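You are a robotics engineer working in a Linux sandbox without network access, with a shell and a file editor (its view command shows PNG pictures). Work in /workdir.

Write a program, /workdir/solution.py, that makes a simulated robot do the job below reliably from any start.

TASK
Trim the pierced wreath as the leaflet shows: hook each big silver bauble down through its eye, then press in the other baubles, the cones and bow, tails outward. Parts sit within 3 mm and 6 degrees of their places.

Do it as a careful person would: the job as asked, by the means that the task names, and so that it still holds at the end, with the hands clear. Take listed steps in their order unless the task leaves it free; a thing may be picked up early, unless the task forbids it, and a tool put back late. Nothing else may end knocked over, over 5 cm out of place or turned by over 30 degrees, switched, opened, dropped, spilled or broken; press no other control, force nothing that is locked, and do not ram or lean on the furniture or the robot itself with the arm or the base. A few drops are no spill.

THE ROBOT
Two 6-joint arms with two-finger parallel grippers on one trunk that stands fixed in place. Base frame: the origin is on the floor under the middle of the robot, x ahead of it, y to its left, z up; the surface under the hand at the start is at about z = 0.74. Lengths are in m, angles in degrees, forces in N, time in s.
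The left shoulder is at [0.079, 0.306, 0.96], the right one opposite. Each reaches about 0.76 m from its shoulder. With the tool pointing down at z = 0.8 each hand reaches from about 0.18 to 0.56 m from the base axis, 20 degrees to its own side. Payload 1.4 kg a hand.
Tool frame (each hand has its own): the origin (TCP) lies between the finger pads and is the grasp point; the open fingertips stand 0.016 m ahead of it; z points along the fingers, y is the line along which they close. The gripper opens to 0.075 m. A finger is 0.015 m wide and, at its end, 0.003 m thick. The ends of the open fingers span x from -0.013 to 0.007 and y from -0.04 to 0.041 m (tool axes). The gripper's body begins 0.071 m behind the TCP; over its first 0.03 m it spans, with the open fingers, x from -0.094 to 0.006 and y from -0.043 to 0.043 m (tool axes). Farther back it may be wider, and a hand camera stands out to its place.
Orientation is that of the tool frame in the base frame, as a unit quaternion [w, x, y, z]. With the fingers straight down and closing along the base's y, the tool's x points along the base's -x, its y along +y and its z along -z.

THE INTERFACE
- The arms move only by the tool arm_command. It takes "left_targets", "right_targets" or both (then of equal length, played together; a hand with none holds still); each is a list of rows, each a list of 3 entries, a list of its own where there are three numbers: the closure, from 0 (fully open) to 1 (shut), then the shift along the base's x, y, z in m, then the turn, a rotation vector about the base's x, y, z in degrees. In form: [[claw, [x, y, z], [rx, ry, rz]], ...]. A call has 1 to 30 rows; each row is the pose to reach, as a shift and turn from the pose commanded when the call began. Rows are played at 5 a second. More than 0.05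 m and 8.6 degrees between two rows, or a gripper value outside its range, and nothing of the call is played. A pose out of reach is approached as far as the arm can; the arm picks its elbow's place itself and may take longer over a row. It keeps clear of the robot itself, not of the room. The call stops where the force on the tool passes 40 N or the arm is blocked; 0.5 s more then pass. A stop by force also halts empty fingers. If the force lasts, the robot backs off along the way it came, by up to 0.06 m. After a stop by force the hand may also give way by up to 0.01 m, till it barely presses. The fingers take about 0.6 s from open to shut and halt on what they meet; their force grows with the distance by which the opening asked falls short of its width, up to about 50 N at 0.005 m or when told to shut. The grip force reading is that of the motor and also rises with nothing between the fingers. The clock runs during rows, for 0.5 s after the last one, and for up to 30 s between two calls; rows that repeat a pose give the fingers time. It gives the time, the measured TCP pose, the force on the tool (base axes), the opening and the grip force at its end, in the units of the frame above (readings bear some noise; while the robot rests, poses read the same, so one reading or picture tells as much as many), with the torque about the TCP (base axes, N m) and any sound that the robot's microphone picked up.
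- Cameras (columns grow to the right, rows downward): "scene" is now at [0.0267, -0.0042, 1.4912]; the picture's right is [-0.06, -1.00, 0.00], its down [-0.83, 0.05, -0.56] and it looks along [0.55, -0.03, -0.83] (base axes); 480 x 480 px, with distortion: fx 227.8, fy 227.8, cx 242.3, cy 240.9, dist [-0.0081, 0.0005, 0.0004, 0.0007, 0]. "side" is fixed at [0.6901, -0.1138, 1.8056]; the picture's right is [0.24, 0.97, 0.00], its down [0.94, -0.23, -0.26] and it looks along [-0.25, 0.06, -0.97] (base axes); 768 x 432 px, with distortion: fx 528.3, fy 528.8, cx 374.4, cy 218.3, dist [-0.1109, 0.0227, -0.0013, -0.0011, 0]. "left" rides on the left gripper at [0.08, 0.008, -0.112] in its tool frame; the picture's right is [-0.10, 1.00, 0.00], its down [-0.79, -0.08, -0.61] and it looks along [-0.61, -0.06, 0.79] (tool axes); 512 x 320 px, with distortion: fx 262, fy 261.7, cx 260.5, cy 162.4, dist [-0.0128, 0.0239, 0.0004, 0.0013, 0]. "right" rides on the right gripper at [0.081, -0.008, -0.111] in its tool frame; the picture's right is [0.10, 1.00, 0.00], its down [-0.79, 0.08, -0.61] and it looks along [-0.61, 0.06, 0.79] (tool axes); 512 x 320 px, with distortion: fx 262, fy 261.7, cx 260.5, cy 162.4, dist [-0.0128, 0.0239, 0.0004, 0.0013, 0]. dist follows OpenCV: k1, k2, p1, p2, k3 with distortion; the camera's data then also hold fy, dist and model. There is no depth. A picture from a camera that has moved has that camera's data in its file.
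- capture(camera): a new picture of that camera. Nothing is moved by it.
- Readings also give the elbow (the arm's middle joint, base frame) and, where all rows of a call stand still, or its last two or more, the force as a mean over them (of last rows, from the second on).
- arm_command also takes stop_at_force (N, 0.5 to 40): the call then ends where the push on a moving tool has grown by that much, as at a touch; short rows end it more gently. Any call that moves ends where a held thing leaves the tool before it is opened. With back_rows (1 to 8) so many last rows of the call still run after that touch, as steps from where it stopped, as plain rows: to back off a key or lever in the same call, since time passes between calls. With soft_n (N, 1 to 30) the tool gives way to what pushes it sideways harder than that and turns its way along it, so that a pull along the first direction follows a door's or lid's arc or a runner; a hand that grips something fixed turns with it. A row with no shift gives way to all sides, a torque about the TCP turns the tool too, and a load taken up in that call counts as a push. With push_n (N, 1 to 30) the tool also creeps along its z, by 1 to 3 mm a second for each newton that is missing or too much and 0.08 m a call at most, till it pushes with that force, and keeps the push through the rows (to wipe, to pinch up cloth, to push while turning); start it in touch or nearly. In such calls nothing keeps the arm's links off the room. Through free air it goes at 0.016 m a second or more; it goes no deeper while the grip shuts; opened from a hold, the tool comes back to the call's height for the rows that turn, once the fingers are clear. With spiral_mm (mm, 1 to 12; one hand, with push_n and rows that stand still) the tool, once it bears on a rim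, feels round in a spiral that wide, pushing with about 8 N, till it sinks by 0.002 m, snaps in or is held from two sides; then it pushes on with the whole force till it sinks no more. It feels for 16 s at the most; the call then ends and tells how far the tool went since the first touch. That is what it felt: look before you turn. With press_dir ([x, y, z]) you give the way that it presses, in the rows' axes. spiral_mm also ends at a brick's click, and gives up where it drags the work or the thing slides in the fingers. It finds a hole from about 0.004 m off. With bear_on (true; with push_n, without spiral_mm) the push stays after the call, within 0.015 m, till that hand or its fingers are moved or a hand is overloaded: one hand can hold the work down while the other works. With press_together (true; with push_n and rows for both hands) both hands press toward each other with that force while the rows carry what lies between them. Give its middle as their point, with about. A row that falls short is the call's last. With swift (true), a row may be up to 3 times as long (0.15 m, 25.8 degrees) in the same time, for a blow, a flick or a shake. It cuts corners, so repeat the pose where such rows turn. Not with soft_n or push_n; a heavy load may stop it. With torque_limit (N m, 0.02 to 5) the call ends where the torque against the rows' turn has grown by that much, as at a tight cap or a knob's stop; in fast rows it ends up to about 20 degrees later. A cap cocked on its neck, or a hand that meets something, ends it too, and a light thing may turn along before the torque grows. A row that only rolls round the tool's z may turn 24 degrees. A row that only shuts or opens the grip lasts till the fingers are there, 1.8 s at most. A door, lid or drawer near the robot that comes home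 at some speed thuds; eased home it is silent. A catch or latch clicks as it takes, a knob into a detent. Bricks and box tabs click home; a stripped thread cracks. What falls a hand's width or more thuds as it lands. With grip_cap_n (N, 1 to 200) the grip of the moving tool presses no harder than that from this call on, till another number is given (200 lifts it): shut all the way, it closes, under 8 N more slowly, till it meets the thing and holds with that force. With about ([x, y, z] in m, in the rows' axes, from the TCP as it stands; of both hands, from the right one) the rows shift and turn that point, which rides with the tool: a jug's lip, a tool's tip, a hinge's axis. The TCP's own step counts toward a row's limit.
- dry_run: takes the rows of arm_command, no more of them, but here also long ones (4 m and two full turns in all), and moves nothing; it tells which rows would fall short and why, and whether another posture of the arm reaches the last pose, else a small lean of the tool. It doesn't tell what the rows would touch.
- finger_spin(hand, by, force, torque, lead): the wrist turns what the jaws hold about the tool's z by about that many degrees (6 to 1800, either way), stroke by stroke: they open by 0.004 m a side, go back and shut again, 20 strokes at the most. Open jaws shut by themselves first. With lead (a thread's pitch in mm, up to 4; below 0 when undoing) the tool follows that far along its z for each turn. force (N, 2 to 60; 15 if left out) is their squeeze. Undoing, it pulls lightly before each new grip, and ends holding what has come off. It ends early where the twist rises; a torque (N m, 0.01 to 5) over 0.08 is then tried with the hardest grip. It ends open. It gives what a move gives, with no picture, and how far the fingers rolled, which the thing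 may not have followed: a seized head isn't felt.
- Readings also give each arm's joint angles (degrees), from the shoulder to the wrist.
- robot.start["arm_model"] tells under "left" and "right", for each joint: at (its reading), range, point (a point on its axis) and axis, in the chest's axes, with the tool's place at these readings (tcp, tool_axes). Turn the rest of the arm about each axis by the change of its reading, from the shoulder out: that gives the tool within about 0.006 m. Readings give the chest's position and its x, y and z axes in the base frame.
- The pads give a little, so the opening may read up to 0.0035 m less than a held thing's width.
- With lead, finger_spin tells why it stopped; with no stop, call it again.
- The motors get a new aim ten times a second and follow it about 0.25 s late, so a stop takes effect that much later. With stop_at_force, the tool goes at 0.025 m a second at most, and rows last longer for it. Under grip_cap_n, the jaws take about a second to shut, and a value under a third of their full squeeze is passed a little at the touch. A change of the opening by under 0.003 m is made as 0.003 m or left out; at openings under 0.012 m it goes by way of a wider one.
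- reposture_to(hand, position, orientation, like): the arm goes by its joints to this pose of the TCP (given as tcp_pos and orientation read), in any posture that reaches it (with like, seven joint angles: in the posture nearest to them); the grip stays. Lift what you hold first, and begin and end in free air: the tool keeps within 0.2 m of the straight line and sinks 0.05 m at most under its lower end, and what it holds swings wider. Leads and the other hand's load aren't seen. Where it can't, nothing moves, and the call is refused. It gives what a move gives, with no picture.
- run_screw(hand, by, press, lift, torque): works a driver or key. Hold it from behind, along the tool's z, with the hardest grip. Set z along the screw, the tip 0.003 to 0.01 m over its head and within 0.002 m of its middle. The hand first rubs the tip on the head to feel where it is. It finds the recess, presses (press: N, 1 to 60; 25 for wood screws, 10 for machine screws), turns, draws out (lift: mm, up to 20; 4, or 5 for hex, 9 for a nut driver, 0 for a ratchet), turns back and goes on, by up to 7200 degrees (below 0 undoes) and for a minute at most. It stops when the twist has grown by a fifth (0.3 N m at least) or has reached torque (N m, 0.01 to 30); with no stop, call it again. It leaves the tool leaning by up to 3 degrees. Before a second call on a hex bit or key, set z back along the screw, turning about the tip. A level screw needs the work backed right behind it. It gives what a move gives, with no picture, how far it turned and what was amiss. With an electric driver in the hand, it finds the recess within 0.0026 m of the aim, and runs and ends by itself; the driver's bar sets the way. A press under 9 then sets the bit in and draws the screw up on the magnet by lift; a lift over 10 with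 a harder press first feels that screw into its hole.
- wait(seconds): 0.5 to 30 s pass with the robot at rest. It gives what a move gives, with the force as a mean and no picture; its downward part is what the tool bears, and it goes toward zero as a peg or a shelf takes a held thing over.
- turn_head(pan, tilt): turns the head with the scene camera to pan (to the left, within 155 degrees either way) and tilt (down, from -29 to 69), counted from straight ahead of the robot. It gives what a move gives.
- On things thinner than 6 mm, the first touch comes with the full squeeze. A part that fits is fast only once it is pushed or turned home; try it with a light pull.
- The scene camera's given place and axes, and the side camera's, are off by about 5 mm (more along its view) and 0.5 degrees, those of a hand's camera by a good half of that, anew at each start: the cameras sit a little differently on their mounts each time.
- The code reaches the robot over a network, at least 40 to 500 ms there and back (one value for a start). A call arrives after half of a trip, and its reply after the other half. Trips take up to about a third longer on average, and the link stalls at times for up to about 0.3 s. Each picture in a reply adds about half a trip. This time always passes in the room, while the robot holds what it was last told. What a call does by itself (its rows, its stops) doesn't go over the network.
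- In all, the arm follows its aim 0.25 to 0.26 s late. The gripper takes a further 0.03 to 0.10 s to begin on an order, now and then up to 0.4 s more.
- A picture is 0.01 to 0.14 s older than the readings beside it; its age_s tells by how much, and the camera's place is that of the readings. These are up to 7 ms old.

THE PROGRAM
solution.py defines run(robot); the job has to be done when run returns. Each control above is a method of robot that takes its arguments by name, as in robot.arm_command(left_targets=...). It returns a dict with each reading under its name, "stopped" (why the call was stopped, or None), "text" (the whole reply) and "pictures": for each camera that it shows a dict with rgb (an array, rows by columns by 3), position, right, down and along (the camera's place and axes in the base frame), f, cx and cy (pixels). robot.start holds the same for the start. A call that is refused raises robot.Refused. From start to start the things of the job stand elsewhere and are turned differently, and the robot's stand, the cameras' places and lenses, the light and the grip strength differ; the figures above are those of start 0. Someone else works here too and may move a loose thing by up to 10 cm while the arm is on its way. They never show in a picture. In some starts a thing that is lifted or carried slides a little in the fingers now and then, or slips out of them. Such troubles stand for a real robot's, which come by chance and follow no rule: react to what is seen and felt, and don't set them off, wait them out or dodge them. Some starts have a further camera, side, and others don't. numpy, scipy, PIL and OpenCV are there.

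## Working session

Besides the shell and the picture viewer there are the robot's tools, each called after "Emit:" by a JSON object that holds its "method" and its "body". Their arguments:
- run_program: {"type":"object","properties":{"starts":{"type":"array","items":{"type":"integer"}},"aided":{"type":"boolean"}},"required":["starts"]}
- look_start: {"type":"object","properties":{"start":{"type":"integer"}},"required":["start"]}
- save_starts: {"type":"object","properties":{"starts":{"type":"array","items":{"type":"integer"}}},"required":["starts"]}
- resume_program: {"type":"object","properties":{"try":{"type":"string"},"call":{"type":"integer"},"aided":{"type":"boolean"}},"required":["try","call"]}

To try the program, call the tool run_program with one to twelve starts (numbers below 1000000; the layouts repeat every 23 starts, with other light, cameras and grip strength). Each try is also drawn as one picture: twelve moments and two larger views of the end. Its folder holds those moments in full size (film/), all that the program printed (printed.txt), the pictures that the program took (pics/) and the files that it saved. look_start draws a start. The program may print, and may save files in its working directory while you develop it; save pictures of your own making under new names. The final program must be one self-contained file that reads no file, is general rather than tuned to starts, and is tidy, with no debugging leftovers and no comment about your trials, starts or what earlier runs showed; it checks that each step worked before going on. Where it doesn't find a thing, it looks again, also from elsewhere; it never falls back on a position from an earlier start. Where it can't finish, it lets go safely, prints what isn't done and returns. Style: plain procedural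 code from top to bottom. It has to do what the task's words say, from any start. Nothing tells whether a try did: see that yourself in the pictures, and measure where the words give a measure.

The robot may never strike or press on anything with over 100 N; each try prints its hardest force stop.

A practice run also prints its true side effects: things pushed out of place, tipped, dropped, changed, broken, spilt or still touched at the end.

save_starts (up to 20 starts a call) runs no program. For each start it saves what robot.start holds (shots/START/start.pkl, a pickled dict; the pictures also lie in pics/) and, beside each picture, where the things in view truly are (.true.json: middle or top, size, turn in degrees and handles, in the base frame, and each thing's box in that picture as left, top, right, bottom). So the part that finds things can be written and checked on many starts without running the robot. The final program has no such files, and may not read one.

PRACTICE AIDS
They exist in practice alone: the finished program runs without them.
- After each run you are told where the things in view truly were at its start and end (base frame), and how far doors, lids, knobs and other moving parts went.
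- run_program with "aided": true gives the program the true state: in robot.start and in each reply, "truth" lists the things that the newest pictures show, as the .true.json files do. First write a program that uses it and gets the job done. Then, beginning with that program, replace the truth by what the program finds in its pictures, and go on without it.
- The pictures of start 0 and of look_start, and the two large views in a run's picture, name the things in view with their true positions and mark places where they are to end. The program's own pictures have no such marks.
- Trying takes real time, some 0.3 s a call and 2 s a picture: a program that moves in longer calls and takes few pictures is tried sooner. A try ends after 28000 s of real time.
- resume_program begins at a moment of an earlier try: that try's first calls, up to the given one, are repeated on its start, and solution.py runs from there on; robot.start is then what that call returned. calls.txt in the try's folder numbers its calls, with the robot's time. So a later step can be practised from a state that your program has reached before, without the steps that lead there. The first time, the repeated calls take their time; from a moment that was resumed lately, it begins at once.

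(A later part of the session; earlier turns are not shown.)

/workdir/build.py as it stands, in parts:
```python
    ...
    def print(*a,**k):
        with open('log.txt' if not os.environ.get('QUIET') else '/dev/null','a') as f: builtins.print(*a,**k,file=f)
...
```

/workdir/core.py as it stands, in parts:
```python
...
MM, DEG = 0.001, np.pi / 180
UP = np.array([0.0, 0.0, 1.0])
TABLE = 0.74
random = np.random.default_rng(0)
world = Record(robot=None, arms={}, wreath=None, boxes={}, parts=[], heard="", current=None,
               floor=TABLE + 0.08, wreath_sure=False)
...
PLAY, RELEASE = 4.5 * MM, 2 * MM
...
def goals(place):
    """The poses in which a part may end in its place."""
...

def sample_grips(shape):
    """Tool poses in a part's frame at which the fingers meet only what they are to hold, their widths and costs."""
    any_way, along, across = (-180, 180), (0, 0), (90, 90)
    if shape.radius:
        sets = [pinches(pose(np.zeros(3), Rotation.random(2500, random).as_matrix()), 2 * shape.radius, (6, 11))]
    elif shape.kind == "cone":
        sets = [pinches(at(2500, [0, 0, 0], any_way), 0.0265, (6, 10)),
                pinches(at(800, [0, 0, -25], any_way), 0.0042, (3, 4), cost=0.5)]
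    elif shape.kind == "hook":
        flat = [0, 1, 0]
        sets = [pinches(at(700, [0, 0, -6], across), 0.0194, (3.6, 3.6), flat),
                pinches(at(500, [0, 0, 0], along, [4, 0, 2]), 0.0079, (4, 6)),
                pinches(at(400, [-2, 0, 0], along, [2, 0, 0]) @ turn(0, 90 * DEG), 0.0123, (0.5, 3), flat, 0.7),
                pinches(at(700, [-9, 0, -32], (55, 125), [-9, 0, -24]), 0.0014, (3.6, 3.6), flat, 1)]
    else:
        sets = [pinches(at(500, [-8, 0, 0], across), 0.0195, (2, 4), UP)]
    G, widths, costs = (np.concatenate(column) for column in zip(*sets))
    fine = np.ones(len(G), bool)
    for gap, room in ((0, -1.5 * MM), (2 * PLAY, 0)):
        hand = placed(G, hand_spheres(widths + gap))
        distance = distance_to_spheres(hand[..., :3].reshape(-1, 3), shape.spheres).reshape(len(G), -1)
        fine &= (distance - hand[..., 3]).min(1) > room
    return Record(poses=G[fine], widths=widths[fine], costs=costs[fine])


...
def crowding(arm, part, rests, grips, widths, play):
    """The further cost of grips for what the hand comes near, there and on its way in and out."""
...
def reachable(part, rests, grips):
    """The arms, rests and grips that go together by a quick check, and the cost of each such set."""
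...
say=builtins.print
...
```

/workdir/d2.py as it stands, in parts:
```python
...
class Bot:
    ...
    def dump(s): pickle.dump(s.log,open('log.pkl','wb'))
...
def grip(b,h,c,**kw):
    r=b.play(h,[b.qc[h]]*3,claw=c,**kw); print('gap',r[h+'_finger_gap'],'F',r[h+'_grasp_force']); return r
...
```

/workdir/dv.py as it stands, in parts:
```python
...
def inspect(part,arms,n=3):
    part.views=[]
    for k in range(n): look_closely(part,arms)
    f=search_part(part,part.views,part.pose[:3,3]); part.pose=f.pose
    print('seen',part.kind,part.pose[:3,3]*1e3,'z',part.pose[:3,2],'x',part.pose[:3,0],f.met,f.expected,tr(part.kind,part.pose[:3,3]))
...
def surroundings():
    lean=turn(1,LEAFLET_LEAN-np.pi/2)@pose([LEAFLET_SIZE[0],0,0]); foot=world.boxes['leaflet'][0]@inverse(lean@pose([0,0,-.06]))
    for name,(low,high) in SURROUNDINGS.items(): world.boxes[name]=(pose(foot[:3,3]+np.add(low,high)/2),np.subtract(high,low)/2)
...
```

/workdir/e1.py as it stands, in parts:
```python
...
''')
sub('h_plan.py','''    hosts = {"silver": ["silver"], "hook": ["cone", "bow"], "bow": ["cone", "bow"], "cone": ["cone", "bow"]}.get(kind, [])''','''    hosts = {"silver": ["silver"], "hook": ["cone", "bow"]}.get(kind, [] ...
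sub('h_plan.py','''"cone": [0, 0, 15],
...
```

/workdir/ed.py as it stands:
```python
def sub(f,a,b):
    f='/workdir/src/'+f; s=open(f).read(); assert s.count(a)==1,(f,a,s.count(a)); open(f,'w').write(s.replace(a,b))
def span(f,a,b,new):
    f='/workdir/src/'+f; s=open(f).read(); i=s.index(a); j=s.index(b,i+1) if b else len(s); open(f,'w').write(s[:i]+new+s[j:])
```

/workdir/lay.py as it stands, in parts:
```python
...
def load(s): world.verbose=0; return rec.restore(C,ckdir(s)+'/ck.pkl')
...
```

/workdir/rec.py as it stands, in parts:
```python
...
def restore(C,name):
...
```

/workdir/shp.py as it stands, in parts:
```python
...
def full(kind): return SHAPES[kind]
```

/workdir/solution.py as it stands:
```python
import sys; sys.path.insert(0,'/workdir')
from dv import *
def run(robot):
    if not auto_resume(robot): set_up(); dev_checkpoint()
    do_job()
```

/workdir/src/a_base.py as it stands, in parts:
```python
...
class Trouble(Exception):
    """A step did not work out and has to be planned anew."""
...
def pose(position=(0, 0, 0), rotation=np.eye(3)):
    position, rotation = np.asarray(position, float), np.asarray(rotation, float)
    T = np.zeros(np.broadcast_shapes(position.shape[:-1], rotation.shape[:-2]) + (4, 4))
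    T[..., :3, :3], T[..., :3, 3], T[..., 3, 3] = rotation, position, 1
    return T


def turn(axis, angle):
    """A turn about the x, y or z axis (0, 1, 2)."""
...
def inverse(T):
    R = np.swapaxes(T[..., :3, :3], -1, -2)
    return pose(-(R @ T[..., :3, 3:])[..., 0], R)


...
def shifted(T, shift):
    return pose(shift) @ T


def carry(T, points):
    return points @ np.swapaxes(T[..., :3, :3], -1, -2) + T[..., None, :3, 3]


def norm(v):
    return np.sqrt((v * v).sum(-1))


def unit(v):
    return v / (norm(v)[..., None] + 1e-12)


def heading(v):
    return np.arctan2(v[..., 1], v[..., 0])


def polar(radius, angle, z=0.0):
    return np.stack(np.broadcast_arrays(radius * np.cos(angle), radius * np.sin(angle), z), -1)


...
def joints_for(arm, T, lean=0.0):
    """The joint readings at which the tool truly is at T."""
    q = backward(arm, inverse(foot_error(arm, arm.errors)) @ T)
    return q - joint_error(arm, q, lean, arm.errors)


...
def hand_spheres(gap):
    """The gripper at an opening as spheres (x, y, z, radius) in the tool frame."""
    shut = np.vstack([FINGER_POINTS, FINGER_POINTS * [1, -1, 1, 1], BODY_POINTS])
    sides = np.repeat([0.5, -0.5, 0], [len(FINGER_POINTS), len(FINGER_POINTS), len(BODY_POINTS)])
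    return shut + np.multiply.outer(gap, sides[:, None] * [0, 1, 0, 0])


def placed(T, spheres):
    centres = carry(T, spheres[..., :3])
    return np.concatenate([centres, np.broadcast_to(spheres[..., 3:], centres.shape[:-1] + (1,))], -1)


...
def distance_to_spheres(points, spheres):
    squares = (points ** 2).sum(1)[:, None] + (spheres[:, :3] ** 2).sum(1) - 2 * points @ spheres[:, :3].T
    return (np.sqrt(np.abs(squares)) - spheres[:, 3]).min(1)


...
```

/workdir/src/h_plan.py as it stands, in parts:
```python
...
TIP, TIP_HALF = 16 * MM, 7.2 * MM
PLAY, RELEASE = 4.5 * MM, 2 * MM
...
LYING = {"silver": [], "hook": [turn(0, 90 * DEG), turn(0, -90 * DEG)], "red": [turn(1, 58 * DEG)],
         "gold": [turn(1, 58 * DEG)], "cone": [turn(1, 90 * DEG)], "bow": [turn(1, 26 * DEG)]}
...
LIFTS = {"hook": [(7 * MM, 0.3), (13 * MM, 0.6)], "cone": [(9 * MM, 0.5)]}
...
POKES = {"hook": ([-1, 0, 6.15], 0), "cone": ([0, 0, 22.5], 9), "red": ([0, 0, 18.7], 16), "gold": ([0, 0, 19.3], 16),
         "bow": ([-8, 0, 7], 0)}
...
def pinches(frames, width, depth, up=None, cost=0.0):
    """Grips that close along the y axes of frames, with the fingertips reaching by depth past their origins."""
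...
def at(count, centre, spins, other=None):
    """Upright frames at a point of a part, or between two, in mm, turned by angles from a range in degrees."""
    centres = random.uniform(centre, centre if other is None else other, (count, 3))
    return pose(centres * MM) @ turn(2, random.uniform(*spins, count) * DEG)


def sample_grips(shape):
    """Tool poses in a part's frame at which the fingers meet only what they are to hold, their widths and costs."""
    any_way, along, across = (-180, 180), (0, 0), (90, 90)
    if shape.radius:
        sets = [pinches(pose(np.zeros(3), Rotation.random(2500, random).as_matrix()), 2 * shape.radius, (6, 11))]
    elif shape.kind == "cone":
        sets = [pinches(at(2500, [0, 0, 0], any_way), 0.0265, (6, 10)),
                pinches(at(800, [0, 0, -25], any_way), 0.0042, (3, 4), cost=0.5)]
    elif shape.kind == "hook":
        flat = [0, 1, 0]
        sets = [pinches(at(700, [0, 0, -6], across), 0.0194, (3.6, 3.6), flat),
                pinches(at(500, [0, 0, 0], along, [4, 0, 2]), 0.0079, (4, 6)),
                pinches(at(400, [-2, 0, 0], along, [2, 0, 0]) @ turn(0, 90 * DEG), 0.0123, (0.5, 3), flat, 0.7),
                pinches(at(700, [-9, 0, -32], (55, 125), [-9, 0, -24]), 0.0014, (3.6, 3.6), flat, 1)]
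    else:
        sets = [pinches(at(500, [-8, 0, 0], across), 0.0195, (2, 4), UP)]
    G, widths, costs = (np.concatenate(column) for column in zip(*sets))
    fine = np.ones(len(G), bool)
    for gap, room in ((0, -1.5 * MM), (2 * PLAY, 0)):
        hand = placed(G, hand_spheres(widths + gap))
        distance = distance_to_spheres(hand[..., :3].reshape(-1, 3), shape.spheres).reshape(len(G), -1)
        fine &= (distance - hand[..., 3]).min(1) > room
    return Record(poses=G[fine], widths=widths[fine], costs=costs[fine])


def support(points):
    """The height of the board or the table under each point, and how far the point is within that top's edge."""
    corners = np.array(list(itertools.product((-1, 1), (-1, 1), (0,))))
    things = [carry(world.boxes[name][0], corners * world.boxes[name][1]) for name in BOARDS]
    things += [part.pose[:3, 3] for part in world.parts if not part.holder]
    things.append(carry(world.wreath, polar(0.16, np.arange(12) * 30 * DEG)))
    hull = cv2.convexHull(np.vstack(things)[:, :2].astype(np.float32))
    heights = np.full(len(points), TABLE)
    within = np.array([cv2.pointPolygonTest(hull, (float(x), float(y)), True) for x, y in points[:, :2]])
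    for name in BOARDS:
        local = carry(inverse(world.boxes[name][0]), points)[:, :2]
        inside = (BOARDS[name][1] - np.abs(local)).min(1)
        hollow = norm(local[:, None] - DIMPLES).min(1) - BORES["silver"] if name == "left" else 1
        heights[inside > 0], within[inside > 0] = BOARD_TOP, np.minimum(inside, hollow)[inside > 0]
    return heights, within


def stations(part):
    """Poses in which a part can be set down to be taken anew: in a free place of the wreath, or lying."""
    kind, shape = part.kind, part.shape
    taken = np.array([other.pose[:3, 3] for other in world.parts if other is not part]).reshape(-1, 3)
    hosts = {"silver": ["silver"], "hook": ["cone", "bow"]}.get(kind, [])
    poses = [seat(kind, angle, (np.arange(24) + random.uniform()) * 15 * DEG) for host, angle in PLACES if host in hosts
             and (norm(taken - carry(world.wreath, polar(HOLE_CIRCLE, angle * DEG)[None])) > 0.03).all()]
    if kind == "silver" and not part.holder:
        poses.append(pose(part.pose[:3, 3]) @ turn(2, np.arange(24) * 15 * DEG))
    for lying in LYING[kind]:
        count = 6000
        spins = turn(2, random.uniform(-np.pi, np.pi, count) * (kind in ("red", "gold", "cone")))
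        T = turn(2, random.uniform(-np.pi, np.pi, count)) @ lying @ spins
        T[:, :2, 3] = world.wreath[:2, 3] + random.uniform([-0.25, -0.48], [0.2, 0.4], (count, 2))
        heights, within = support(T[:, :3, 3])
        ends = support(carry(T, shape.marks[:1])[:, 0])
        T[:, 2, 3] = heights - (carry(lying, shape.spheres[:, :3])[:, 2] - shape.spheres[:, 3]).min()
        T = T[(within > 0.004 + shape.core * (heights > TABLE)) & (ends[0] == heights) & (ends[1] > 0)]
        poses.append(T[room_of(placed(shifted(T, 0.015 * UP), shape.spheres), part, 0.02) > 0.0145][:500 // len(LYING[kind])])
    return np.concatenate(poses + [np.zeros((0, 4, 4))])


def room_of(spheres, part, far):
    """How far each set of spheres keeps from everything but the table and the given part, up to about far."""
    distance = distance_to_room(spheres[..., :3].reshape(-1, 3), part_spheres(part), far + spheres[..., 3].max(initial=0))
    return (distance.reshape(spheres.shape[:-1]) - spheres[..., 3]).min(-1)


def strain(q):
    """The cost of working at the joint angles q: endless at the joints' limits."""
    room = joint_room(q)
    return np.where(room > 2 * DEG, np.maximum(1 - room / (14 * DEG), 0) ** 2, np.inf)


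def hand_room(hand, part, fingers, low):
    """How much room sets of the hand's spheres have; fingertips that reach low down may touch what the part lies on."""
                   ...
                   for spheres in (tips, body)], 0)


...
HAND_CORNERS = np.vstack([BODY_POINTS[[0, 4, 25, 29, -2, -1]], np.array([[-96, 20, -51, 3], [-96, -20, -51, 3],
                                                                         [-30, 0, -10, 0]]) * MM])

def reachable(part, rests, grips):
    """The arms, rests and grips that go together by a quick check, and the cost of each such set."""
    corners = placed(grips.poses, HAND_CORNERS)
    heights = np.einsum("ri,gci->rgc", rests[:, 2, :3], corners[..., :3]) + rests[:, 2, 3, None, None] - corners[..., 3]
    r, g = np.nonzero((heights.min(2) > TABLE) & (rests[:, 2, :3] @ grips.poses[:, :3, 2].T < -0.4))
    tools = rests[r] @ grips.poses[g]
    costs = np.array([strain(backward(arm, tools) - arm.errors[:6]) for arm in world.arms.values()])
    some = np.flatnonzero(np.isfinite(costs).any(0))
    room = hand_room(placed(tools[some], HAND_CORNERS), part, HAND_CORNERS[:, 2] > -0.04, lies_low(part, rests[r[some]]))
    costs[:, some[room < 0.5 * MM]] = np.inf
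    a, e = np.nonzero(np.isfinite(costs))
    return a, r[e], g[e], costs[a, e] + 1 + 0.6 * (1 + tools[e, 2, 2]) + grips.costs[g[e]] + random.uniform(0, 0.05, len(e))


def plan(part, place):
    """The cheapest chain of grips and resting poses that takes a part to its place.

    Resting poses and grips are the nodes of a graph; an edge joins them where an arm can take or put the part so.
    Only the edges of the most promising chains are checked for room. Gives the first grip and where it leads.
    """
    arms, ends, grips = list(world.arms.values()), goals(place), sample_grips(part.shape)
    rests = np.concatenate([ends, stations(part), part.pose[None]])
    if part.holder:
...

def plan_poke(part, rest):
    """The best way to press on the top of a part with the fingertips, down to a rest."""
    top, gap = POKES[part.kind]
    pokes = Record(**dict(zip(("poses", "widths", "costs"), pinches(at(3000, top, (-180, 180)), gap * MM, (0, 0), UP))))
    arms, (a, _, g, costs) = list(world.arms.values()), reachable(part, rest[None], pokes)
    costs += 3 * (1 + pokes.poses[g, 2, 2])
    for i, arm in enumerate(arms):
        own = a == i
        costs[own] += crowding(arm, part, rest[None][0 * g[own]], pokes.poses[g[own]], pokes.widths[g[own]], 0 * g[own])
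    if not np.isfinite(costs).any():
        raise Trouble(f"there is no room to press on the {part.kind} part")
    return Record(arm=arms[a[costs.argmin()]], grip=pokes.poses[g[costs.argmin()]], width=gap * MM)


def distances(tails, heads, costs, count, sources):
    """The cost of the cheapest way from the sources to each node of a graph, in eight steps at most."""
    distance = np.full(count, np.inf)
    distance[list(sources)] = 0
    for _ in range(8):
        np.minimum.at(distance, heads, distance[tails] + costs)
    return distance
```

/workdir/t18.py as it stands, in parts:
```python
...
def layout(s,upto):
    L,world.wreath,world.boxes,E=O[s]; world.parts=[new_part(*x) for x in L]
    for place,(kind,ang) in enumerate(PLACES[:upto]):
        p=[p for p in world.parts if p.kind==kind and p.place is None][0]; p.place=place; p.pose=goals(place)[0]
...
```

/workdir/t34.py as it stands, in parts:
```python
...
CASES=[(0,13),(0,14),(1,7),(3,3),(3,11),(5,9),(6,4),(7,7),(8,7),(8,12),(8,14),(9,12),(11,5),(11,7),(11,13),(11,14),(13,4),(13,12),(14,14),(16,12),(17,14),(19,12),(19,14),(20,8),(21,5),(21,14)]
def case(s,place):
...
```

View /workdir/v/a.png

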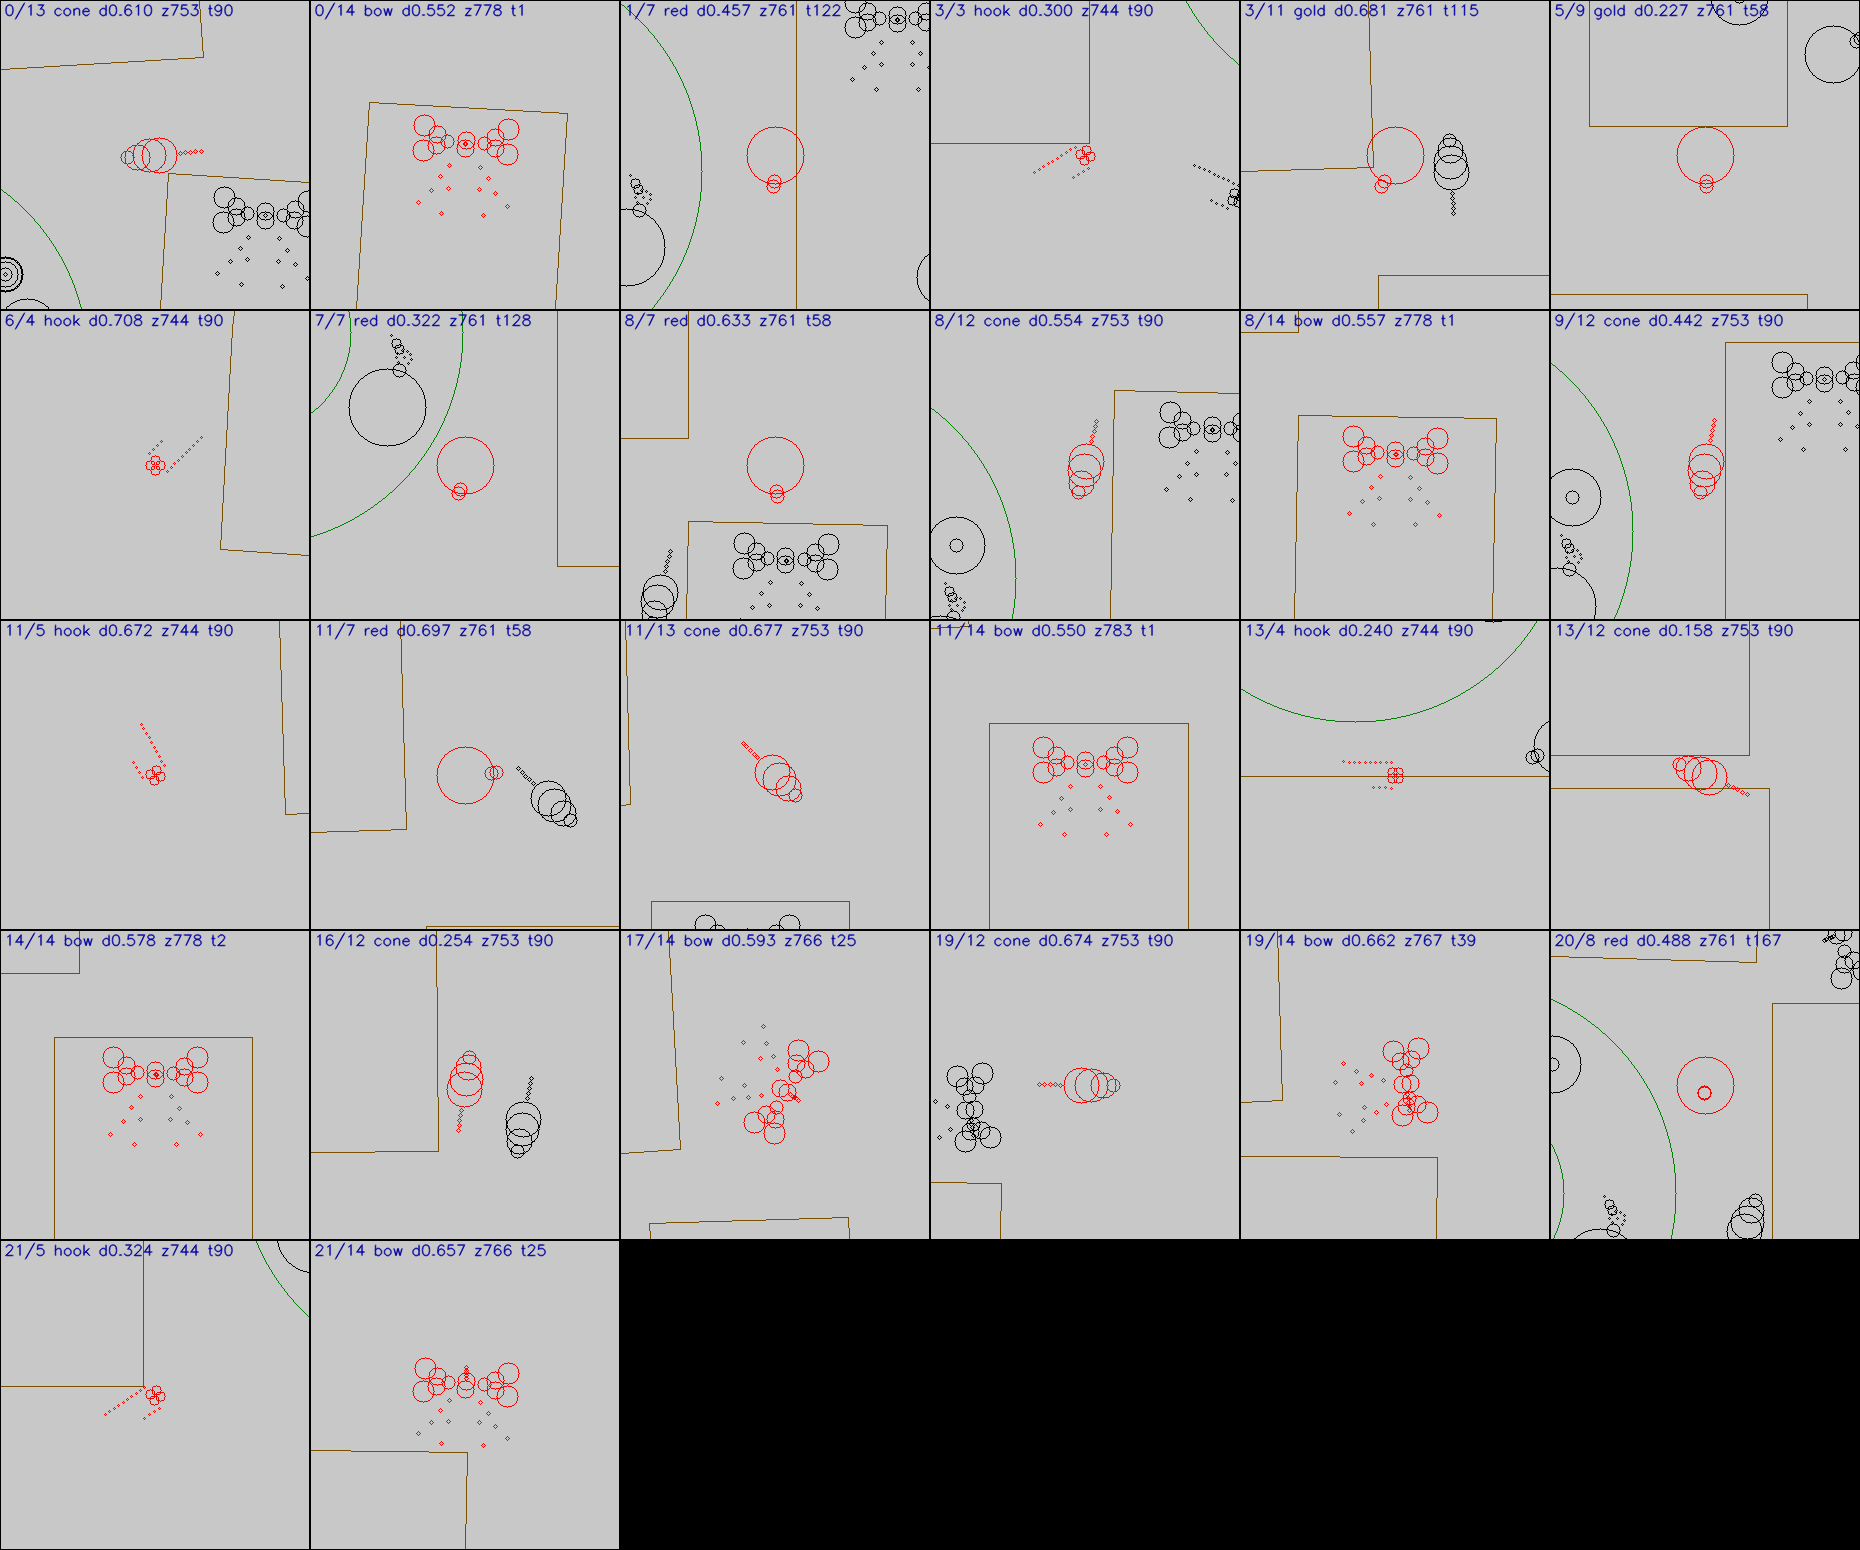

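```bash
cd /workdir; ls runs/03[01]_start*/ck*.pkl | tr '\n' ' '; cat > t35.py <<'E'
from dv import *
import glob
O0=pickle.load(open('v/layouts.pkl','rb')); B=pickle.load(open('v/boards.pkl','rb')); O={}
for s in range(23):
    f=sorted(glob.glob(f'runs/03[01]_start{s}/ck*.pkl'))[-1]; rec.restore(C,f); world.boxes.update(B[s]); surroundings()
    L=[(p.kind,p.pose) for p in world.parts]; bad=[]
    # truth-based poses where the survey missed or differs
    new=[]
    for k,T in O0[s][0]:
        near=[P for kk,P in L if kk==k and norm(P[:3,3]-T[:3,3])<.015]
        if near and k=='bow': new.append((k,near[0]))
        elif near: new.append((k,pose(near[0][:3,3]*[1,1,0]+T[2,3]*UP,T[:3,:3])))
        else: new.append((k,T)); bad.append((k,T[:3,3]))
    O[s]=(new,world.wreath,dict(world.boxes),{n:a.errors for n,a in world.arms.items()})
    say(s,'wreath',world.wreath[:2,3]*1e3,'%.0f'%(heading(world.wreath[:3,0])/DEG),bad)
pickle.dump(O,open('v/layouts2.pkl','wb'))
E
python3 t35.py
```

```text
runs/030_start0/ck.pkl runs/030_start1/ck.pkl runs/030_start11/ck.pkl runs/030_start12/ck.pkl runs/030_start2/ck.pkl runs/030_start3/ck.pkl runs/030_start4/ck.pkl runs/030_start5/ck.pkl runs/030_start6/ck.pkl runs/030_start7/ck.pkl runs/030_start8/ck.pkl runs/030_start9/ck.pkl runs/031_start10/ck.pkl runs/031_start13/ck.pkl runs/031_start14/ck.pkl runs/031_start15/ck.pkl runs/031_start16/ck.pkl runs/031_start17/ck.pkl runs/031_start18/ck.pkl runs/031_start19/ck.pkl runs/031_start20/ck.pkl runs/031_start21/ck.pkl runs/031_start22/ck.pkl 0 wreath [515.75  -7.84] -90 []
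1 wreath [467.68  86.33] -90 []
2 wreath [415.97 -63.95] -90 []
3 wreath [529.5    4.16] -2 []
4 wreath [416.39  41.33] -90 []
5 wreath [464.78 -64.25] -90 []
6 wreath [499.58  81.92] -91 [('hook', array([0.36, 0.3 , 0.74]))]
7 wreath [466.48 -62.14] -90 []
8 wreath [516.86  35.01] -90 []
9 wreath [414.77  87.47] -90 []
10 wreath [416.94 -65.69] -90 [('hook', array([0.26, 0.15, 0.74]))]
11 wreath [515.     1.22] -89 []
12 wreath [415.21  41.07] -90 []
13 wreath [368.1  -62.59] -90 []
14 wreath [507.72 157.16] -90 []
15 wreath [418.91  90.  ] -90 []
16 wreath [371.03 -16.86] -3 []
17 wreath [410.41   8.01] -88 []
18 wreath [417.98  82.78] -89 []
19 wreath [517.02  87.78] -90 []
20 wreath [419.73  90.  ] -90 []
21 wreath [515.61 -62.59] -90 []
22 wreath [454.22  51.58] 96 []
```

```bash
cd /workdir; sed -i "s#v/layouts.pkl#v/layouts2.pkl#" t18.py; sed -i 's/    L,world.wreath,world.boxes,E=O\[s\]; /    L,world.wreath,world.boxes,E=O[s]; world.floor=TABLE; [setattr(world.arms[n],"errors",e) for n,e in E.items()]; /' t18.py; cat >> dv.py <<'E'
def one_thread():
    import ctypes,glob,os
    for f in glob.glob(os.path.dirname(np.__file__)+'.libs/*openblas*'):
        L=ctypes.CDLL(f)
        for n in ('scipy_openblas_set_num_threads64_','openblas_set_num_threads64_','openblas_set_num_threads'):
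            if hasattr(L,n): getattr(L,n)(1)
    cv2.setNumThreads(1)
one_thread()
E
cat > t36.py <<'E'
from t34 import *
import inspect,re
src=inspect.getsource(C.sample_grips); src=re.sub(r'(at\(|random\()(\d+)',r'\1\2*40',src); src=src[:src.index('    fine = ')]+'    return Record(poses=G,widths=widths,costs=costs)\n'
exec(src.replace('def sample_grips','def raw'),C.__dict__)
for s,place in CASES:
    p=case(s,place); g=C.raw(p.shape); out=[]
    for rest in (p.pose,)+((goals(place)[0],shifted(goals(place)[0],.013*UP)) if p.kind=='hook' else ()):
        a,r,k,c=reachable(p,rest[None],g); o=[len(k)]
        if len(k)>1500: i=random.choice(len(k),1500); a,k=a[i],k[i]
        for play in (PLAY,.003,.0015):
            n=0
            for i,arm in enumerate(world.arms.values()):
                kk=k[a==i]
                if len(kk): n+=np.isfinite(crowding(arm,p,rest[None][0*kk],g.poses[kk],g.widths[kk],np.full(len(kk),play))).sum()
            o.append(int(n))
        out.append(o)
    say(s,place,p.kind,'%.3f'%min(norm(p.pose[:2,3]-a.shoulder[:2]) for a in world.arms.values()),out)
E
time python3 t36.py
```

```text
0 13 cone 0.610 [[1111, 0, 0, 5]]
0 14 bow 0.552 [[0, 0, 0, 0]]
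1 7 red 0.457 [[5355, 84, 70, 55]]
3 3 hook 0.301 [[9012, 389, 329, 343], [623, 0, 0, 0], [1081, 0, 0, 0]]
3 11 gold 0.682 [[554, 1, 1, 2]]
5 9 gold 0.224 [[5062, 4, 4, 4]]
6 4 hook 0.714 [[0, 0, 0, 0], [7107, 285, 285, 285], [8601, 407, 730, 778]]
7 7 red 0.318 [[8706, 69, 72, 85]]
8 7 red 0.631 [[728, 81, 83, 86]]
8 12 cone 0.557 [[1655, 78, 97, 125]]
8 14 bow 0.557 [[0, 0, 0, 0]]
9 12 cone 0.442 [[4055, 117, 146, 171]]
11 5 hook 0.672 [[46, 12, 12, 12], [987, 0, 0, 0], [1415, 470, 470, 470]]
11 7 red 0.702 [[428, 1, 1, 1]]
11 13 cone 0.676 [[383, 53, 53, 53]]
11 14 bow 0.550 [[0, 0, 0, 0]]
13 4 hook 0.237 [[438, 0, 0, 62], [16329, 297, 297, 298], [19698, 599, 863, 882]]
13 12 cone 0.159 [[1339, 0, 0, 0]]
14 14 bow 0.578 [[0, 0, 0, 0]]
16 12 cone 0.253 [[2644, 108, 115, 122]]
17 14 bow 0.593 [[0, 0, 0, 0]]
19 12 cone 0.675 [[1767, 294, 290, 291]]
19 14 bow 0.662 [[230, 0, 0, 0]]
20 8 red 0.491 [[5362, 300, 314, 340]]
21 5 hook 0.322 [[12503, 549, 553, 551], [808, 0, 0, 0], [1146, 283, 296, 367]]
21 14 bow 0.657 [[0, 0, 0, 0]]
real	0m13.922s
user	0m13.830s
sys	0m0.276s
```

```bash
cd /workdir; cat > e2.py <<'E'
from ed import *
span('h_plan.py','def sample_grips(shape):','def support(','''def sample_grips(shape):
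    """Many tool poses in a part's frame at which it can be pinched, their widths and costs."""
    any_way, along, across, flat, count = (-180, 180), (0, 0), (90, 90), [0, 1, 0], 10000
    if shape.radius:
        sets = [pinches(pose(np.zeros(3), Rotation.random(5 * count, random).as_matrix()), 2 * shape.radius, (6, 11))]
    elif shape.kind == "cone":
        sets = [pinches(at(4 * count, [0, 0, 0], any_way), 0.0265, (6, 10)),
                pinches(at(count, [0, 0, -25], any_way), 0.0042, (3, 4), cost=0.5)]
    elif shape.kind == "hook":
        sets = [pinches(at(count, [0, 0, -6], across), 0.0194, (3.6, 3.6), flat),
                pinches(at(count, [0, 0, 0], along, [4, 0, 2]), 0.0079, (4, 6)),
                pinches(at(count, [-2, 0, 0], along, [2, 0, 0]) @ turn(0, 90 * DEG), 0.0123, (0.5, 3), flat, 0.7),
                pinches(at(count, [-9, 0, -32], (55, 125), [-9, 0, -24]), 0.0014, (3.6, 3.6), flat, 1)]
    else:
        sets = [pinches(at(count, [-8, 0, 0], across), 0.0195, (2, 4), UP)]
    return (np.concatenate(column) for column in zip(*sets))


def useful_grips(part, goal):
    """Grips at which the fingers meet only what they are to hold, many of which suit where the part is or belongs.
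    The bow may first be pinched askew; it then squares itself to the fingers."""
    poses, widths, costs = sample_grips(part.shape)
    askew = random.uniform(-15, 15, len(poses)) * (part.kind == "bow") * random.integers(2, size=len(poses))
    firsts = poses @ pose(TIP * UP) @ turn(0, askew * DEG) @ pose(-TIP * UP + np.abs(askew[:, None]) * UP * -0.07 * MM)
    chosen = [random.permutation(len(poses))[:2000]]
    for rest, G in ((part.pose, firsts), (goal, poses)):
        chosen.append(random.permutation(reachable(part, rest[None], G)[2])[:500])
    g = np.unique(np.concatenate(chosen))
    for G, gap, room in ((poses, 0, -1.5 * MM), (firsts, 2 * PLAY, 0)):
        hand = placed(G[g], hand_spheres(widths[g] + gap))
        distance = distance_to_spheres(hand[..., :3].reshape(-1, 3), part.shape.spheres).reshape(len(g), -1)
        g = g[(distance - hand[..., 3]).min(1) > room]
    return Record(poses=poses[g], firsts=firsts[g], widths=widths[g], costs=costs[g] + np.abs(askew[g]) / 12)


''')
sub('h_plan.py','''    for lying in LYING[kind]:
        count = 6000
''','''    lyings = LYING[kind]
    if kind in ("red", "gold") and part.pose[2, 2] < 0:
        lyings = lyings + [turn(1, np.arccos(part.pose[2, 2]) - 45 * DEG)]
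    for lying in lyings:
        count = 6000
''')
sub('h_plan.py','[:500 // len(LYING[kind])])','[:400 // len(lyings)])')
span('h_plan.py','def reachable(','    costs = np.array([strain','''def reachable(part, rests, grips):
    """The arms, rests and grips that go together by a quick check, and the cost of each such set."""
    corners = placed(grips, HAND_CORNERS)
    heights = np.einsum("ri,gci->rgc", rests[:, 2, :3], corners[..., :3]) + rests[:, 2, 3, None, None] - corners[..., 3]
    r, g = np.nonzero((heights.min(2) > TABLE) & (rests[:, 2, :3] @ grips[:, :3, 2].T < -0.4))
    tools = rests[r] @ grips[g]
''')
sub('h_plan.py','(1 + tools[e, 2, 2]) + grips.costs[g[e]] + random','(1 + tools[e, 2, 2]) + random')
span('h_plan.py','def plan(part, place):','def plan_poke(','''def plan(part, ends):
    """The cheapest chain of grips and resting poses that takes a part to one of the poses ends.

    Resting poses and grips are the nodes of a graph; an edge joins them where an arm can take or put the part so.
    Only the edges of the most promising chains are checked for room. Gives the first grip and where it leads.
    """
    arms, grips = list(world.arms.values()), useful_grips(part, ends[0])
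    rests, size = np.concatenate([ends, stations(part), part.pose[None]]), len(grips.poses)
    if part.holder:
        grips.poses[0], grips.widths[0] = inverse(part.in_hand), part.width
    puts, (a, r, g, costs) = reachable(part, rests[:-1], grips.poses), reachable(part, rests[-1:], grips.firsts)
    sets = [(*puts, 0.0), (*(column[puts[1] >= len(ends)] for column in puts), -1.0), (a, r + len(rests) - 1, g + size, costs, -1.0)]
    for lift, toll in LIFTS.get(part.kind, ()):
        upright = np.flatnonzero(rests[:-1, 2, 2] > 0.9)
        a, r, g, costs = reachable(part, shifted(rests[upright], lift * UP), grips.poses)
        sets.append((a, upright[r], g, costs + toll * (1 + (upright[r] < len(ends))), lift))
    a, r, k, costs, lifts = (np.concatenate(column) for column in zip(*(np.broadcast_arrays(*edges) for edges in sets)))
    poses, g = np.concatenate([grips.poses, grips.firsts]), k % size
    costs, nodes, count = costs + grips.costs[g], len(rests) + a * size + g, len(rests) + 2 * size
    start = len(rests) + (part.holder is arms[1]) * size if part.holder else len(rests) - 1
    tails, heads = np.where(lifts < 0, r, nodes), np.where(lifts < 0, nodes, r)
    checked, outer = np.zeros(len(costs), bool), (tails == start) | (heads < len(ends))
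    for rounds in range(150):
        behind, ahead = distances(tails, heads, costs, count, [start]), distances(heads, tails, costs, count, range(len(ends)))
        through = behind[tails] + costs + ahead[heads]
        if ahead[start] > 100:
            break
        best = np.flatnonzero(through < ahead[start] + 1e-6)
        if checked[best].all():
            first = best[tails[best] == start][0]
            e = first if part.holder else best[tails[best] == heads[first]][0]
            print("  plan cost %.2f" % ahead[start], "rounds", rounds, "edges", len(costs), "legs", [("LR"[a[j]], round(grips.widths[g[j]] * 1e3), round(np.arccos(-(rests[r[j]] @ poses[k[j]])[2, 2]) / DEG), round(max(lifts[j] * 1e3, -1)), round(float(costs[j]), 1)) for j in best[np.argsort(behind[tails[best]])]])  #D
            return Record(arm=arms[a[e]], grip=poses[k[first]], squared=poses[k[e]], width=grips.widths[g[e]],
                          rest=rests[r[e]], lift=lifts[e], home=r[e] < len(ends), first_cost=costs[first])
        batch = np.argsort(np.where(checked, np.inf, through - 0.7 * outer - 100 * (through < ahead[start] + 1e-6)))[:120]
        for i, arm in enumerate(arms):
            if len(own := batch[(a[batch] == i) & ~checked[batch]]):
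                costs[own] += crowding(arm, part, shifted(rests[r[own]], np.maximum(lifts[own, None], 0) * UP),
                                       poses[k[own]], grips.widths[g[own]], np.where(lifts[own] < 0, PLAY, RELEASE))
        checked[batch] = True
    print("  no plan", rounds, "at start", np.isfinite(costs[tails == start]).sum(), (tails == start).sum(), "at goal", np.isfinite(costs[heads < len(ends)]).sum(), (heads < len(ends)).sum(), "grips", len(grips.poses), "edges", len(costs))  #D
    return None


''')
span('h_plan.py','def plan_poke(','def distances(','''def plan_poke(part, rest):
    """The best way to press on the top of a part with the fingertips, down to a rest."""
    top, gap = POKES[part.kind]
    pokes, widths, _ = pinches(at(3000, top, (-180, 180)), gap * MM, (0, 0), UP)
    arms, (a, _, g, costs) = list(world.arms.values()), reachable(part, rest[None], pokes)
    costs += 3 * (1 + pokes[g, 2, 2])
    for i, arm in enumerate(arms):
        own = a == i
        costs[own] += crowding(arm, part, rest[None][0 * g[own]], pokes[g[own]], widths[g[own]], 0 * g[own])
    if not np.isfinite(costs).any():
        raise Trouble(f"there is no room to press on the {part.kind} part")
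    return Record(arm=arms[a[costs.argmin()]], grip=pokes[g[costs.argmin()]], width=gap * MM)


def ease(part, shifts):
    """How easy a part is to grip once it is shifted: near an arm, with room around it and safely on the table."""
    centres = part.pose[:3, 3] + shifts
    far = np.min([norm((centres - arm.shoulder)[:, :2]) for arm in world.arms.values()], 0)
    column = np.array([[0, 0, 0.005, 0], [0, 0, 0.06, 0.02]])
    room = np.minimum(room_of(placed(pose(centres), column), part, 0.05), 0.05)
    return room - np.maximum(far - 0.48, 0) + np.minimum(support(centres)[1], 0) * 0.5


def plan_stroke(part):
    """A stroke of the fingertips that pushes or draws a lying part to where it is easier to grip."""
    own, centre, count = placed(part.pose, part.shape.spheres), part.pose[:3, 3], 30000
    shifts = polar(np.array([[0.02], [0.035], [0.055]]), np.arange(36) * 10 * DEG).reshape(-1, 3)
    passing = shifted(part.pose, np.linspace(0, shifts, 7))
    room = room_of(placed(passing.reshape(-1, 4, 4), part.shape.spheres), part, 0.01).reshape(7, -1)
    gains = (ease(part, shifts) - ease(part, 0 * shifts)) * (room.min(0) > np.minimum(room[0], 0.003) - MM)
    if gains.max() < 0.004:
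        raise Trouble(f"there is no better spot for the {part.kind} part")
    s = random.choice(np.flatnonzero(gains > 0.25 * gains.max()), count)
    ways, gap = unit(shifts[s]), 0.013 * (part.kind in ("red", "gold"))
    T = (turn(2, random.uniform(-np.pi, np.pi, count)) @ turn(1, np.pi - random.uniform(0, 68, count) * DEG)
         @ turn(2, random.uniform(-np.pi, np.pi, count)))
    tips = hand_spheres(gap)[hand_spheres(0)[:, 2] > -0.025]
    ground, top = (own[:, 2] - own[:, 3]).min(), (own[:, 2] + own[:, 3]).max()
    heights = ground + (top - ground) * random.uniform(0.1, 0.7, count) * (part.kind != "hook")
    lowest = carry(T, tips[tips[:, 2] == TIP, :3])
    T[:, :3, 3] = np.c_[centre[:2] - lowest[..., :2].mean(1), heights - lowest[..., 2].min(1)]
    best = (-np.inf, None)
    for arm in world.arms.values():
        k = np.flatnonzero(np.isfinite(strain(joints_for(arm, shifted(T, -0.012 * ways)))))[:2500]
        k = k[hand_room(placed(T[k], HAND_CORNERS), part, HAND_CORNERS[:, 2] > -0.04, k < 0) > 0][:600]
        if not len(k):
            continue
        offsets = (own[:, :3] - carry(T[k], tips[:, :3])[:, :, None]).reshape(len(k), -1, 3)
        radii, along = (tips[:, 3:] + own[:, 3] + MM).ravel(), (offsets * ways[k, None]).sum(-1)
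        chord = np.sqrt(np.maximum(radii ** 2 - (offsets ** 2).sum(-1) + along ** 2, 0))
        meets = np.where(chord > 0, along - chord, 1)
        square = ((chord / radii) * (meets < meets.min(1, keepdims=True) + 2 * MM)).max(1)
        starts = shifted(T[k], ways[k] * (meets.min(1, keepdims=True) - 3 * MM))
        costs = np.zeros(len(k))
        for share in (0, 0.5, 1):
            rests = shifted(part.pose, shifts[s[k]] * share)
            costs = np.maximum(costs, crowding(arm, part, rests, inverse(part.pose) @ starts, np.full(len(k), gap), 0 * k))
        merits = np.where(square > 0.45, 3 * gains[s[k]] / gains.max() + 2 * square - costs, -np.inf)
        i = merits.argmax()
        if merits[i] > best[0]:
            best = merits[i], Record(arm=arm, grip=inverse(part.pose) @ starts[i], width=gap, shift=shifts[s[k[i]]])
            print("  stroke", arm.name, "merit %.2f square %.2f cost %.2f tilt %.0f" % (merits[i], square[i], costs[i], np.arccos(-starts[i, 2, 2]) / DEG), shifts[s[k[i]]] * 1e3, (starts[i, :3, 3] + TIP * starts[i, :3, 2] - centre) * 1e3, np.isfinite(merits).sum())  #D
    if best[1] is None:
        raise Trouble(f"there is no way to move the {part.kind} part")
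    return best[1]


''')
E
python3 e2.py && python3 build.py && cat > t37.py <<'E'
from t34 import *
sel=[tuple(map(int,x.split('/'))) for x in sys.argv[1:]] or CASES
for s,place in sel:
    p=case(s,place); t0=time.time(); say(s,place,p.kind,'%.3f'%min(norm(p.pose[:2,3]-a.shoulder[:2]) for a in world.arms.values()),end='')
    for k in range(4):
        if plan(p,goals(place)): break
        try: L=plan_stroke(p); p.pose=shifted(p.pose,L.shift)
        except Trouble as t: say('  ',t); break
    say('    %.1fs'%(time.time()-t0))
E
python3 t37.py | cut -c1-220
```

```text
0 13 cone 0.610  no plan 8 at start 0 359 at goal 9103 9660 grips 2575 edges 176331
  stroke right merit 4.78 square 0.90 cost 0.03 tilt 28 [-11.97  32.89   0.  ] [  9.06 -24.65   5.19] 61
  plan cost 9.58 rounds 39 edges 167786 legs [('R', 4, 28, -1, 1.8), ('R', 4, 44, 0, 1.7), ('R', 26, 30, -1, 2.2), ('R', 26, 60, 9, 3.8)]
    3.6s
0 14 bow 0.552  plan cost 3.92 rounds 1 edges 305171 legs [('R', 20, 26, -1, 2.0), ('R', 20, 24, 0, 1.9)]
    1.4s
1 7 red 0.457  no plan 48 at start 321 565 at goal 12432 16730 grips 2326 edges 184933
  stroke left merit 4.88 square 0.96 cost 0.04 tilt 26 [-54.16   9.55   0.  ] [33.46 -6.15  9.86] 203
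  stroke right merit 4.96 square 0.99 cost 0.02 tilt 24 [-54.16   9.55   0.  ] [33.53 -5.68  3.4 ] 238
  plan cost 6.03 rounds 59 edges 191433 legs [('R', 41, 12, -1, 2.2), ('R', 41, 49, 0, 1.2), ('R', 41, 42, -1, 1.4), ('R', 41, 36, 0, 1.2)]
    6.4s
3 3 hook 0.301  no plan 10 at start 357 743 at goal 0 714 grips 2601 edges 267104
  stroke left merit 3.96 square 0.93 cost 0.01 tilt 24 [ -0. -35.   0.] [ 0.   35.29 -2.56] 46
  no plan 9 at start 814 840 at goal 0 602 grips 2549 edges 257370
  stroke left merit 4.99 square 0.99 cost 0.00 tilt 25 [ 30.31 -17.5    0.  ] [-25.98  14.88  -1.08] 443
  no plan 8 at start 840 857 at goal 0 633 grips 2566 edges 273021
   there is no better spot for the hook part
    7.6s
3 11 gold 0.682  no plan 6 at start 254 277 at goal 11869 12167 grips 2308 edges 168944
  stroke right merit 4.54 square 0.88 cost 0.16 tilt 58 [-54.16   9.55   0.  ] [32.03 -5.46 15.63] 11
  no plan 12 at start 403 476 at goal 11179 11923 grips 2461 edges 164157
  stroke right merit 4.99 square 1.00 cost 0.00 tilt 45 [-35.35  42.13   0.  ] [ 22.4  -26.4    6.15] 352
  plan cost 6.52 rounds 41 edges 164608 legs [('R', 42, 28, -1, 2.3), ('R', 42, 65, 0, 1.9), ('R', 42, 17, -1, 1.0), ('R', 42, 63, 0, 1.3)]
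    5.7s
5 9 gold 0.224  plan cost 4.90 rounds 25 edges 238244 legs [('R', 42, 16, -1, 2.4), ('R', 42, 56, 0, 2.5)]
    2.1s
6 4 hook 0.714  no plan 0 at start 0 0 at goal 1502 1502 grips 2227 edges 197552
  stroke left merit 4.66 square 0.87 cost 0.07 tilt 58 [-51.68  18.81   0.  ] [22.3  -7.87  0.41] 7
  plan cost 9.02 rounds 14 edges 203086 legs [('L', 1, 44, -1, 2.2), ('L', 1, 44, 0, 2.2), ('L', 19, 46, -1, 1.2), ('L', 19, 44, 7, 1.5), ('L', 8, 2, -1, 1.0), ('L', 8, 2, 0, 1.0)]
    3.1s
7 7 red 0.318  plan cost 7.25 rounds 51 edges 180814 legs [('R', 41, 32, -1, 2.6), ('R', 41, 57, 0, 2.2), ('R', 41, 29, -1, 1.1), ('R', 41, 55, 0, 1.3)]
    2.7s
8 7 red 0.631  plan cost 4.50 rounds 6 edges 191190 legs [('R', 41, 36, -1, 1.2), ('R', 41, 38, 0, 1.2), ('R', 41, 22, -1, 1.1), ('R', 41, 37, 0, 1.1)]
    1.1s
8 12 cone 0.557  plan cost 8.31 rounds 23 edges 195041 legs [('R', 4, 31, -1, 2.3), ('R', 4, 31, 0, 1.6), ('R', 26, 43, -1, 1.9), ('R', 26, 47, 9, 2.5)]
    1.5s
8 14 bow 0.557  plan cost 3.94 rounds 1 edges 299998 legs [('R', 20, 20, -1, 2.0), ('R', 20, 18, 0, 1.9)]
    1.4s
9 12 cone 0.442  plan cost 8.21 rounds 22 edges 187269 legs [('R', 4, 30, -1, 2.7), ('R', 4, 23, 0, 1.6), ('R', 26, 46, -1, 1.6), ('R', 26, 44, 9, 2.3)]
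    1.7s
11 5 hook 0.672  plan cost 16.95 rounds 57 edges 202305 legs [('L', 1, 54, -1, 3.0), ('L', 1, 54, 0, 2.3), ('L', 19, 45, -1, 1.4), ('L', 19, 45, 13, 2.9), ('L', 19, 34, -1, 2.5), ('L', 19, 56, 0, 1.3), ('L', 19, 45, -1, 
    3.7s
11 7 red 0.702  no plan 17 at start 0 231 at goal 14814 16102 grips 2244 edges 199457
  stroke right merit 3.27 square 0.80 cost 0.01 tilt 58 [-47.63  27.5    0.  ] [ 28.14 -16.37  17.52] 3
  plan cost 4.83 rounds 16 edges 222689 legs [('R', 41, 43, -1, 1.7), ('R', 41, 3, 0, 1.0), ('R', 41, 25, -1, 1.1), ('R', 41, 33, 0, 1.1)]
    3.4s
11 13 cone 0.676  plan cost 10.56 rounds 36 edges 122752 legs [('R', 4, 55, -1, 3.1), ('R', 4, 62, 0, 2.1), ('R', 26, 37, -1, 1.9), ('R', 26, 53, 9, 3.5)]
    1.9s
11 14 bow 0.550  plan cost 3.81 rounds 1 edges 275350 legs [('R', 20, 16, -1, 1.9), ('R', 20, 13, 0, 1.9)]
    1.3s
13 4 hook 0.237  no plan 3 at start 0 187 at goal 2426 2514 grips 2396 edges 292835
   there is no way to move the hook part
    1.5s
13 12 cone 0.159  no plan 12 at start 0 480 at goal 22582 23458 grips 2683 edges 171888
   there is no better spot for the cone part
    1.3s
14 14 bow 0.578  plan cost 4.34 rounds 1 edges 293692 legs [('R', 20, 47, -1, 2.2), ('R', 20, 48, 0, 2.1)]
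    1.2s
16 12 cone 0.253  no plan 12 at start 0 448 at goal 27242 28165 grips 2632 edges 179629
  stroke right merit 4.23 square 0.92 cost 0.61 tilt 52 [ 47.63 -27.5    0.  ] [-19.34  11.33   7.81] 28
  plan cost 7.29 rounds 43 edges 196069 legs [('R', 4, 41, -1, 1.9), ('R', 4, 8, 0, 1.5), ('R', 26, 45, -1, 1.6), ('R', 26, 45, 9, 2.2)]
    4.1s
17 14 bow 0.593  plan cost 4.49 rounds 1 edges 268203 legs [('R', 20, 37, -1, 2.3), ('R', 20, 39, 0, 2.1)]
    1.4s
19 12 cone 0.675  plan cost 9.03 rounds 32 edges 161915 legs [('R', 4, 42, -1, 2.0), ('R', 4, 28, 0, 1.8), ('R', 26, 40, -1, 2.5), ('R', 26, 50, 9, 2.7)]
    2.0s
19 14 bow 0.662  no plan 0 at start 0 0 at goal 809 809 grips 1365 edges 203785
   there is no better spot for the bow part
    1.1s
20 8 red 0.491  plan cost 6.57 rounds 16 edges 200439 legs [('R', 41, 16, -1, 1.0), ('R', 41, 36, 0, 1.1), ('L', 41, 47, -1, 1.2), ('L', 41, 17, 0, 1.0), ('L', 41, 27, -1, 1.1), ('L', 41, 31, 0, 1.1)]
    1.5s
21 5 hook 0.322  plan cost 11.13 rounds 22 edges 282411 legs [('R', 12, 38, -1, 1.8), ('R', 12, 38, 0, 1.9), ('R', 19, 42, -1, 1.2), ('R', 19, 48, 7, 1.5), ('R', 8, 38, -1, 1.1), ('R', 8, 38, 13, 3.6)]
    2.5s
21 14 bow 0.657  plan cost 3.47 rounds 1 edges 283046 legs [('R', 20, 33, -1, 1.8), ('R', 20, 4, 0, 1.7)]
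    1.5s
```

```bash
cd /workdir; ls shots/13 shots/13/pics; python3 - <<'E'
import cv2,numpy as np
a=[]
for s in (13,19,3):
    im=cv2.imread(f'/workdir/shots/{s}/pics/000_scene.png') 
    a.append(cv2.resize(im[120:400,60:420],None,fx=1.75,fy=1.75,interpolation=cv2.INTER_CUBIC))
cv2.imwrite('/workdir/v/a.png',np.hstack(a))
E
```

```text
shots/13:
pics
start.pkl

shots/13/pics:
000_left.json
000_left.png
000_left.true.json
000_right.json
000_right.png
000_right.true.json
000_scene.json
000_scene.png
000_scene.true.json
000_side.json
000_side.png
000_side.true.json
```

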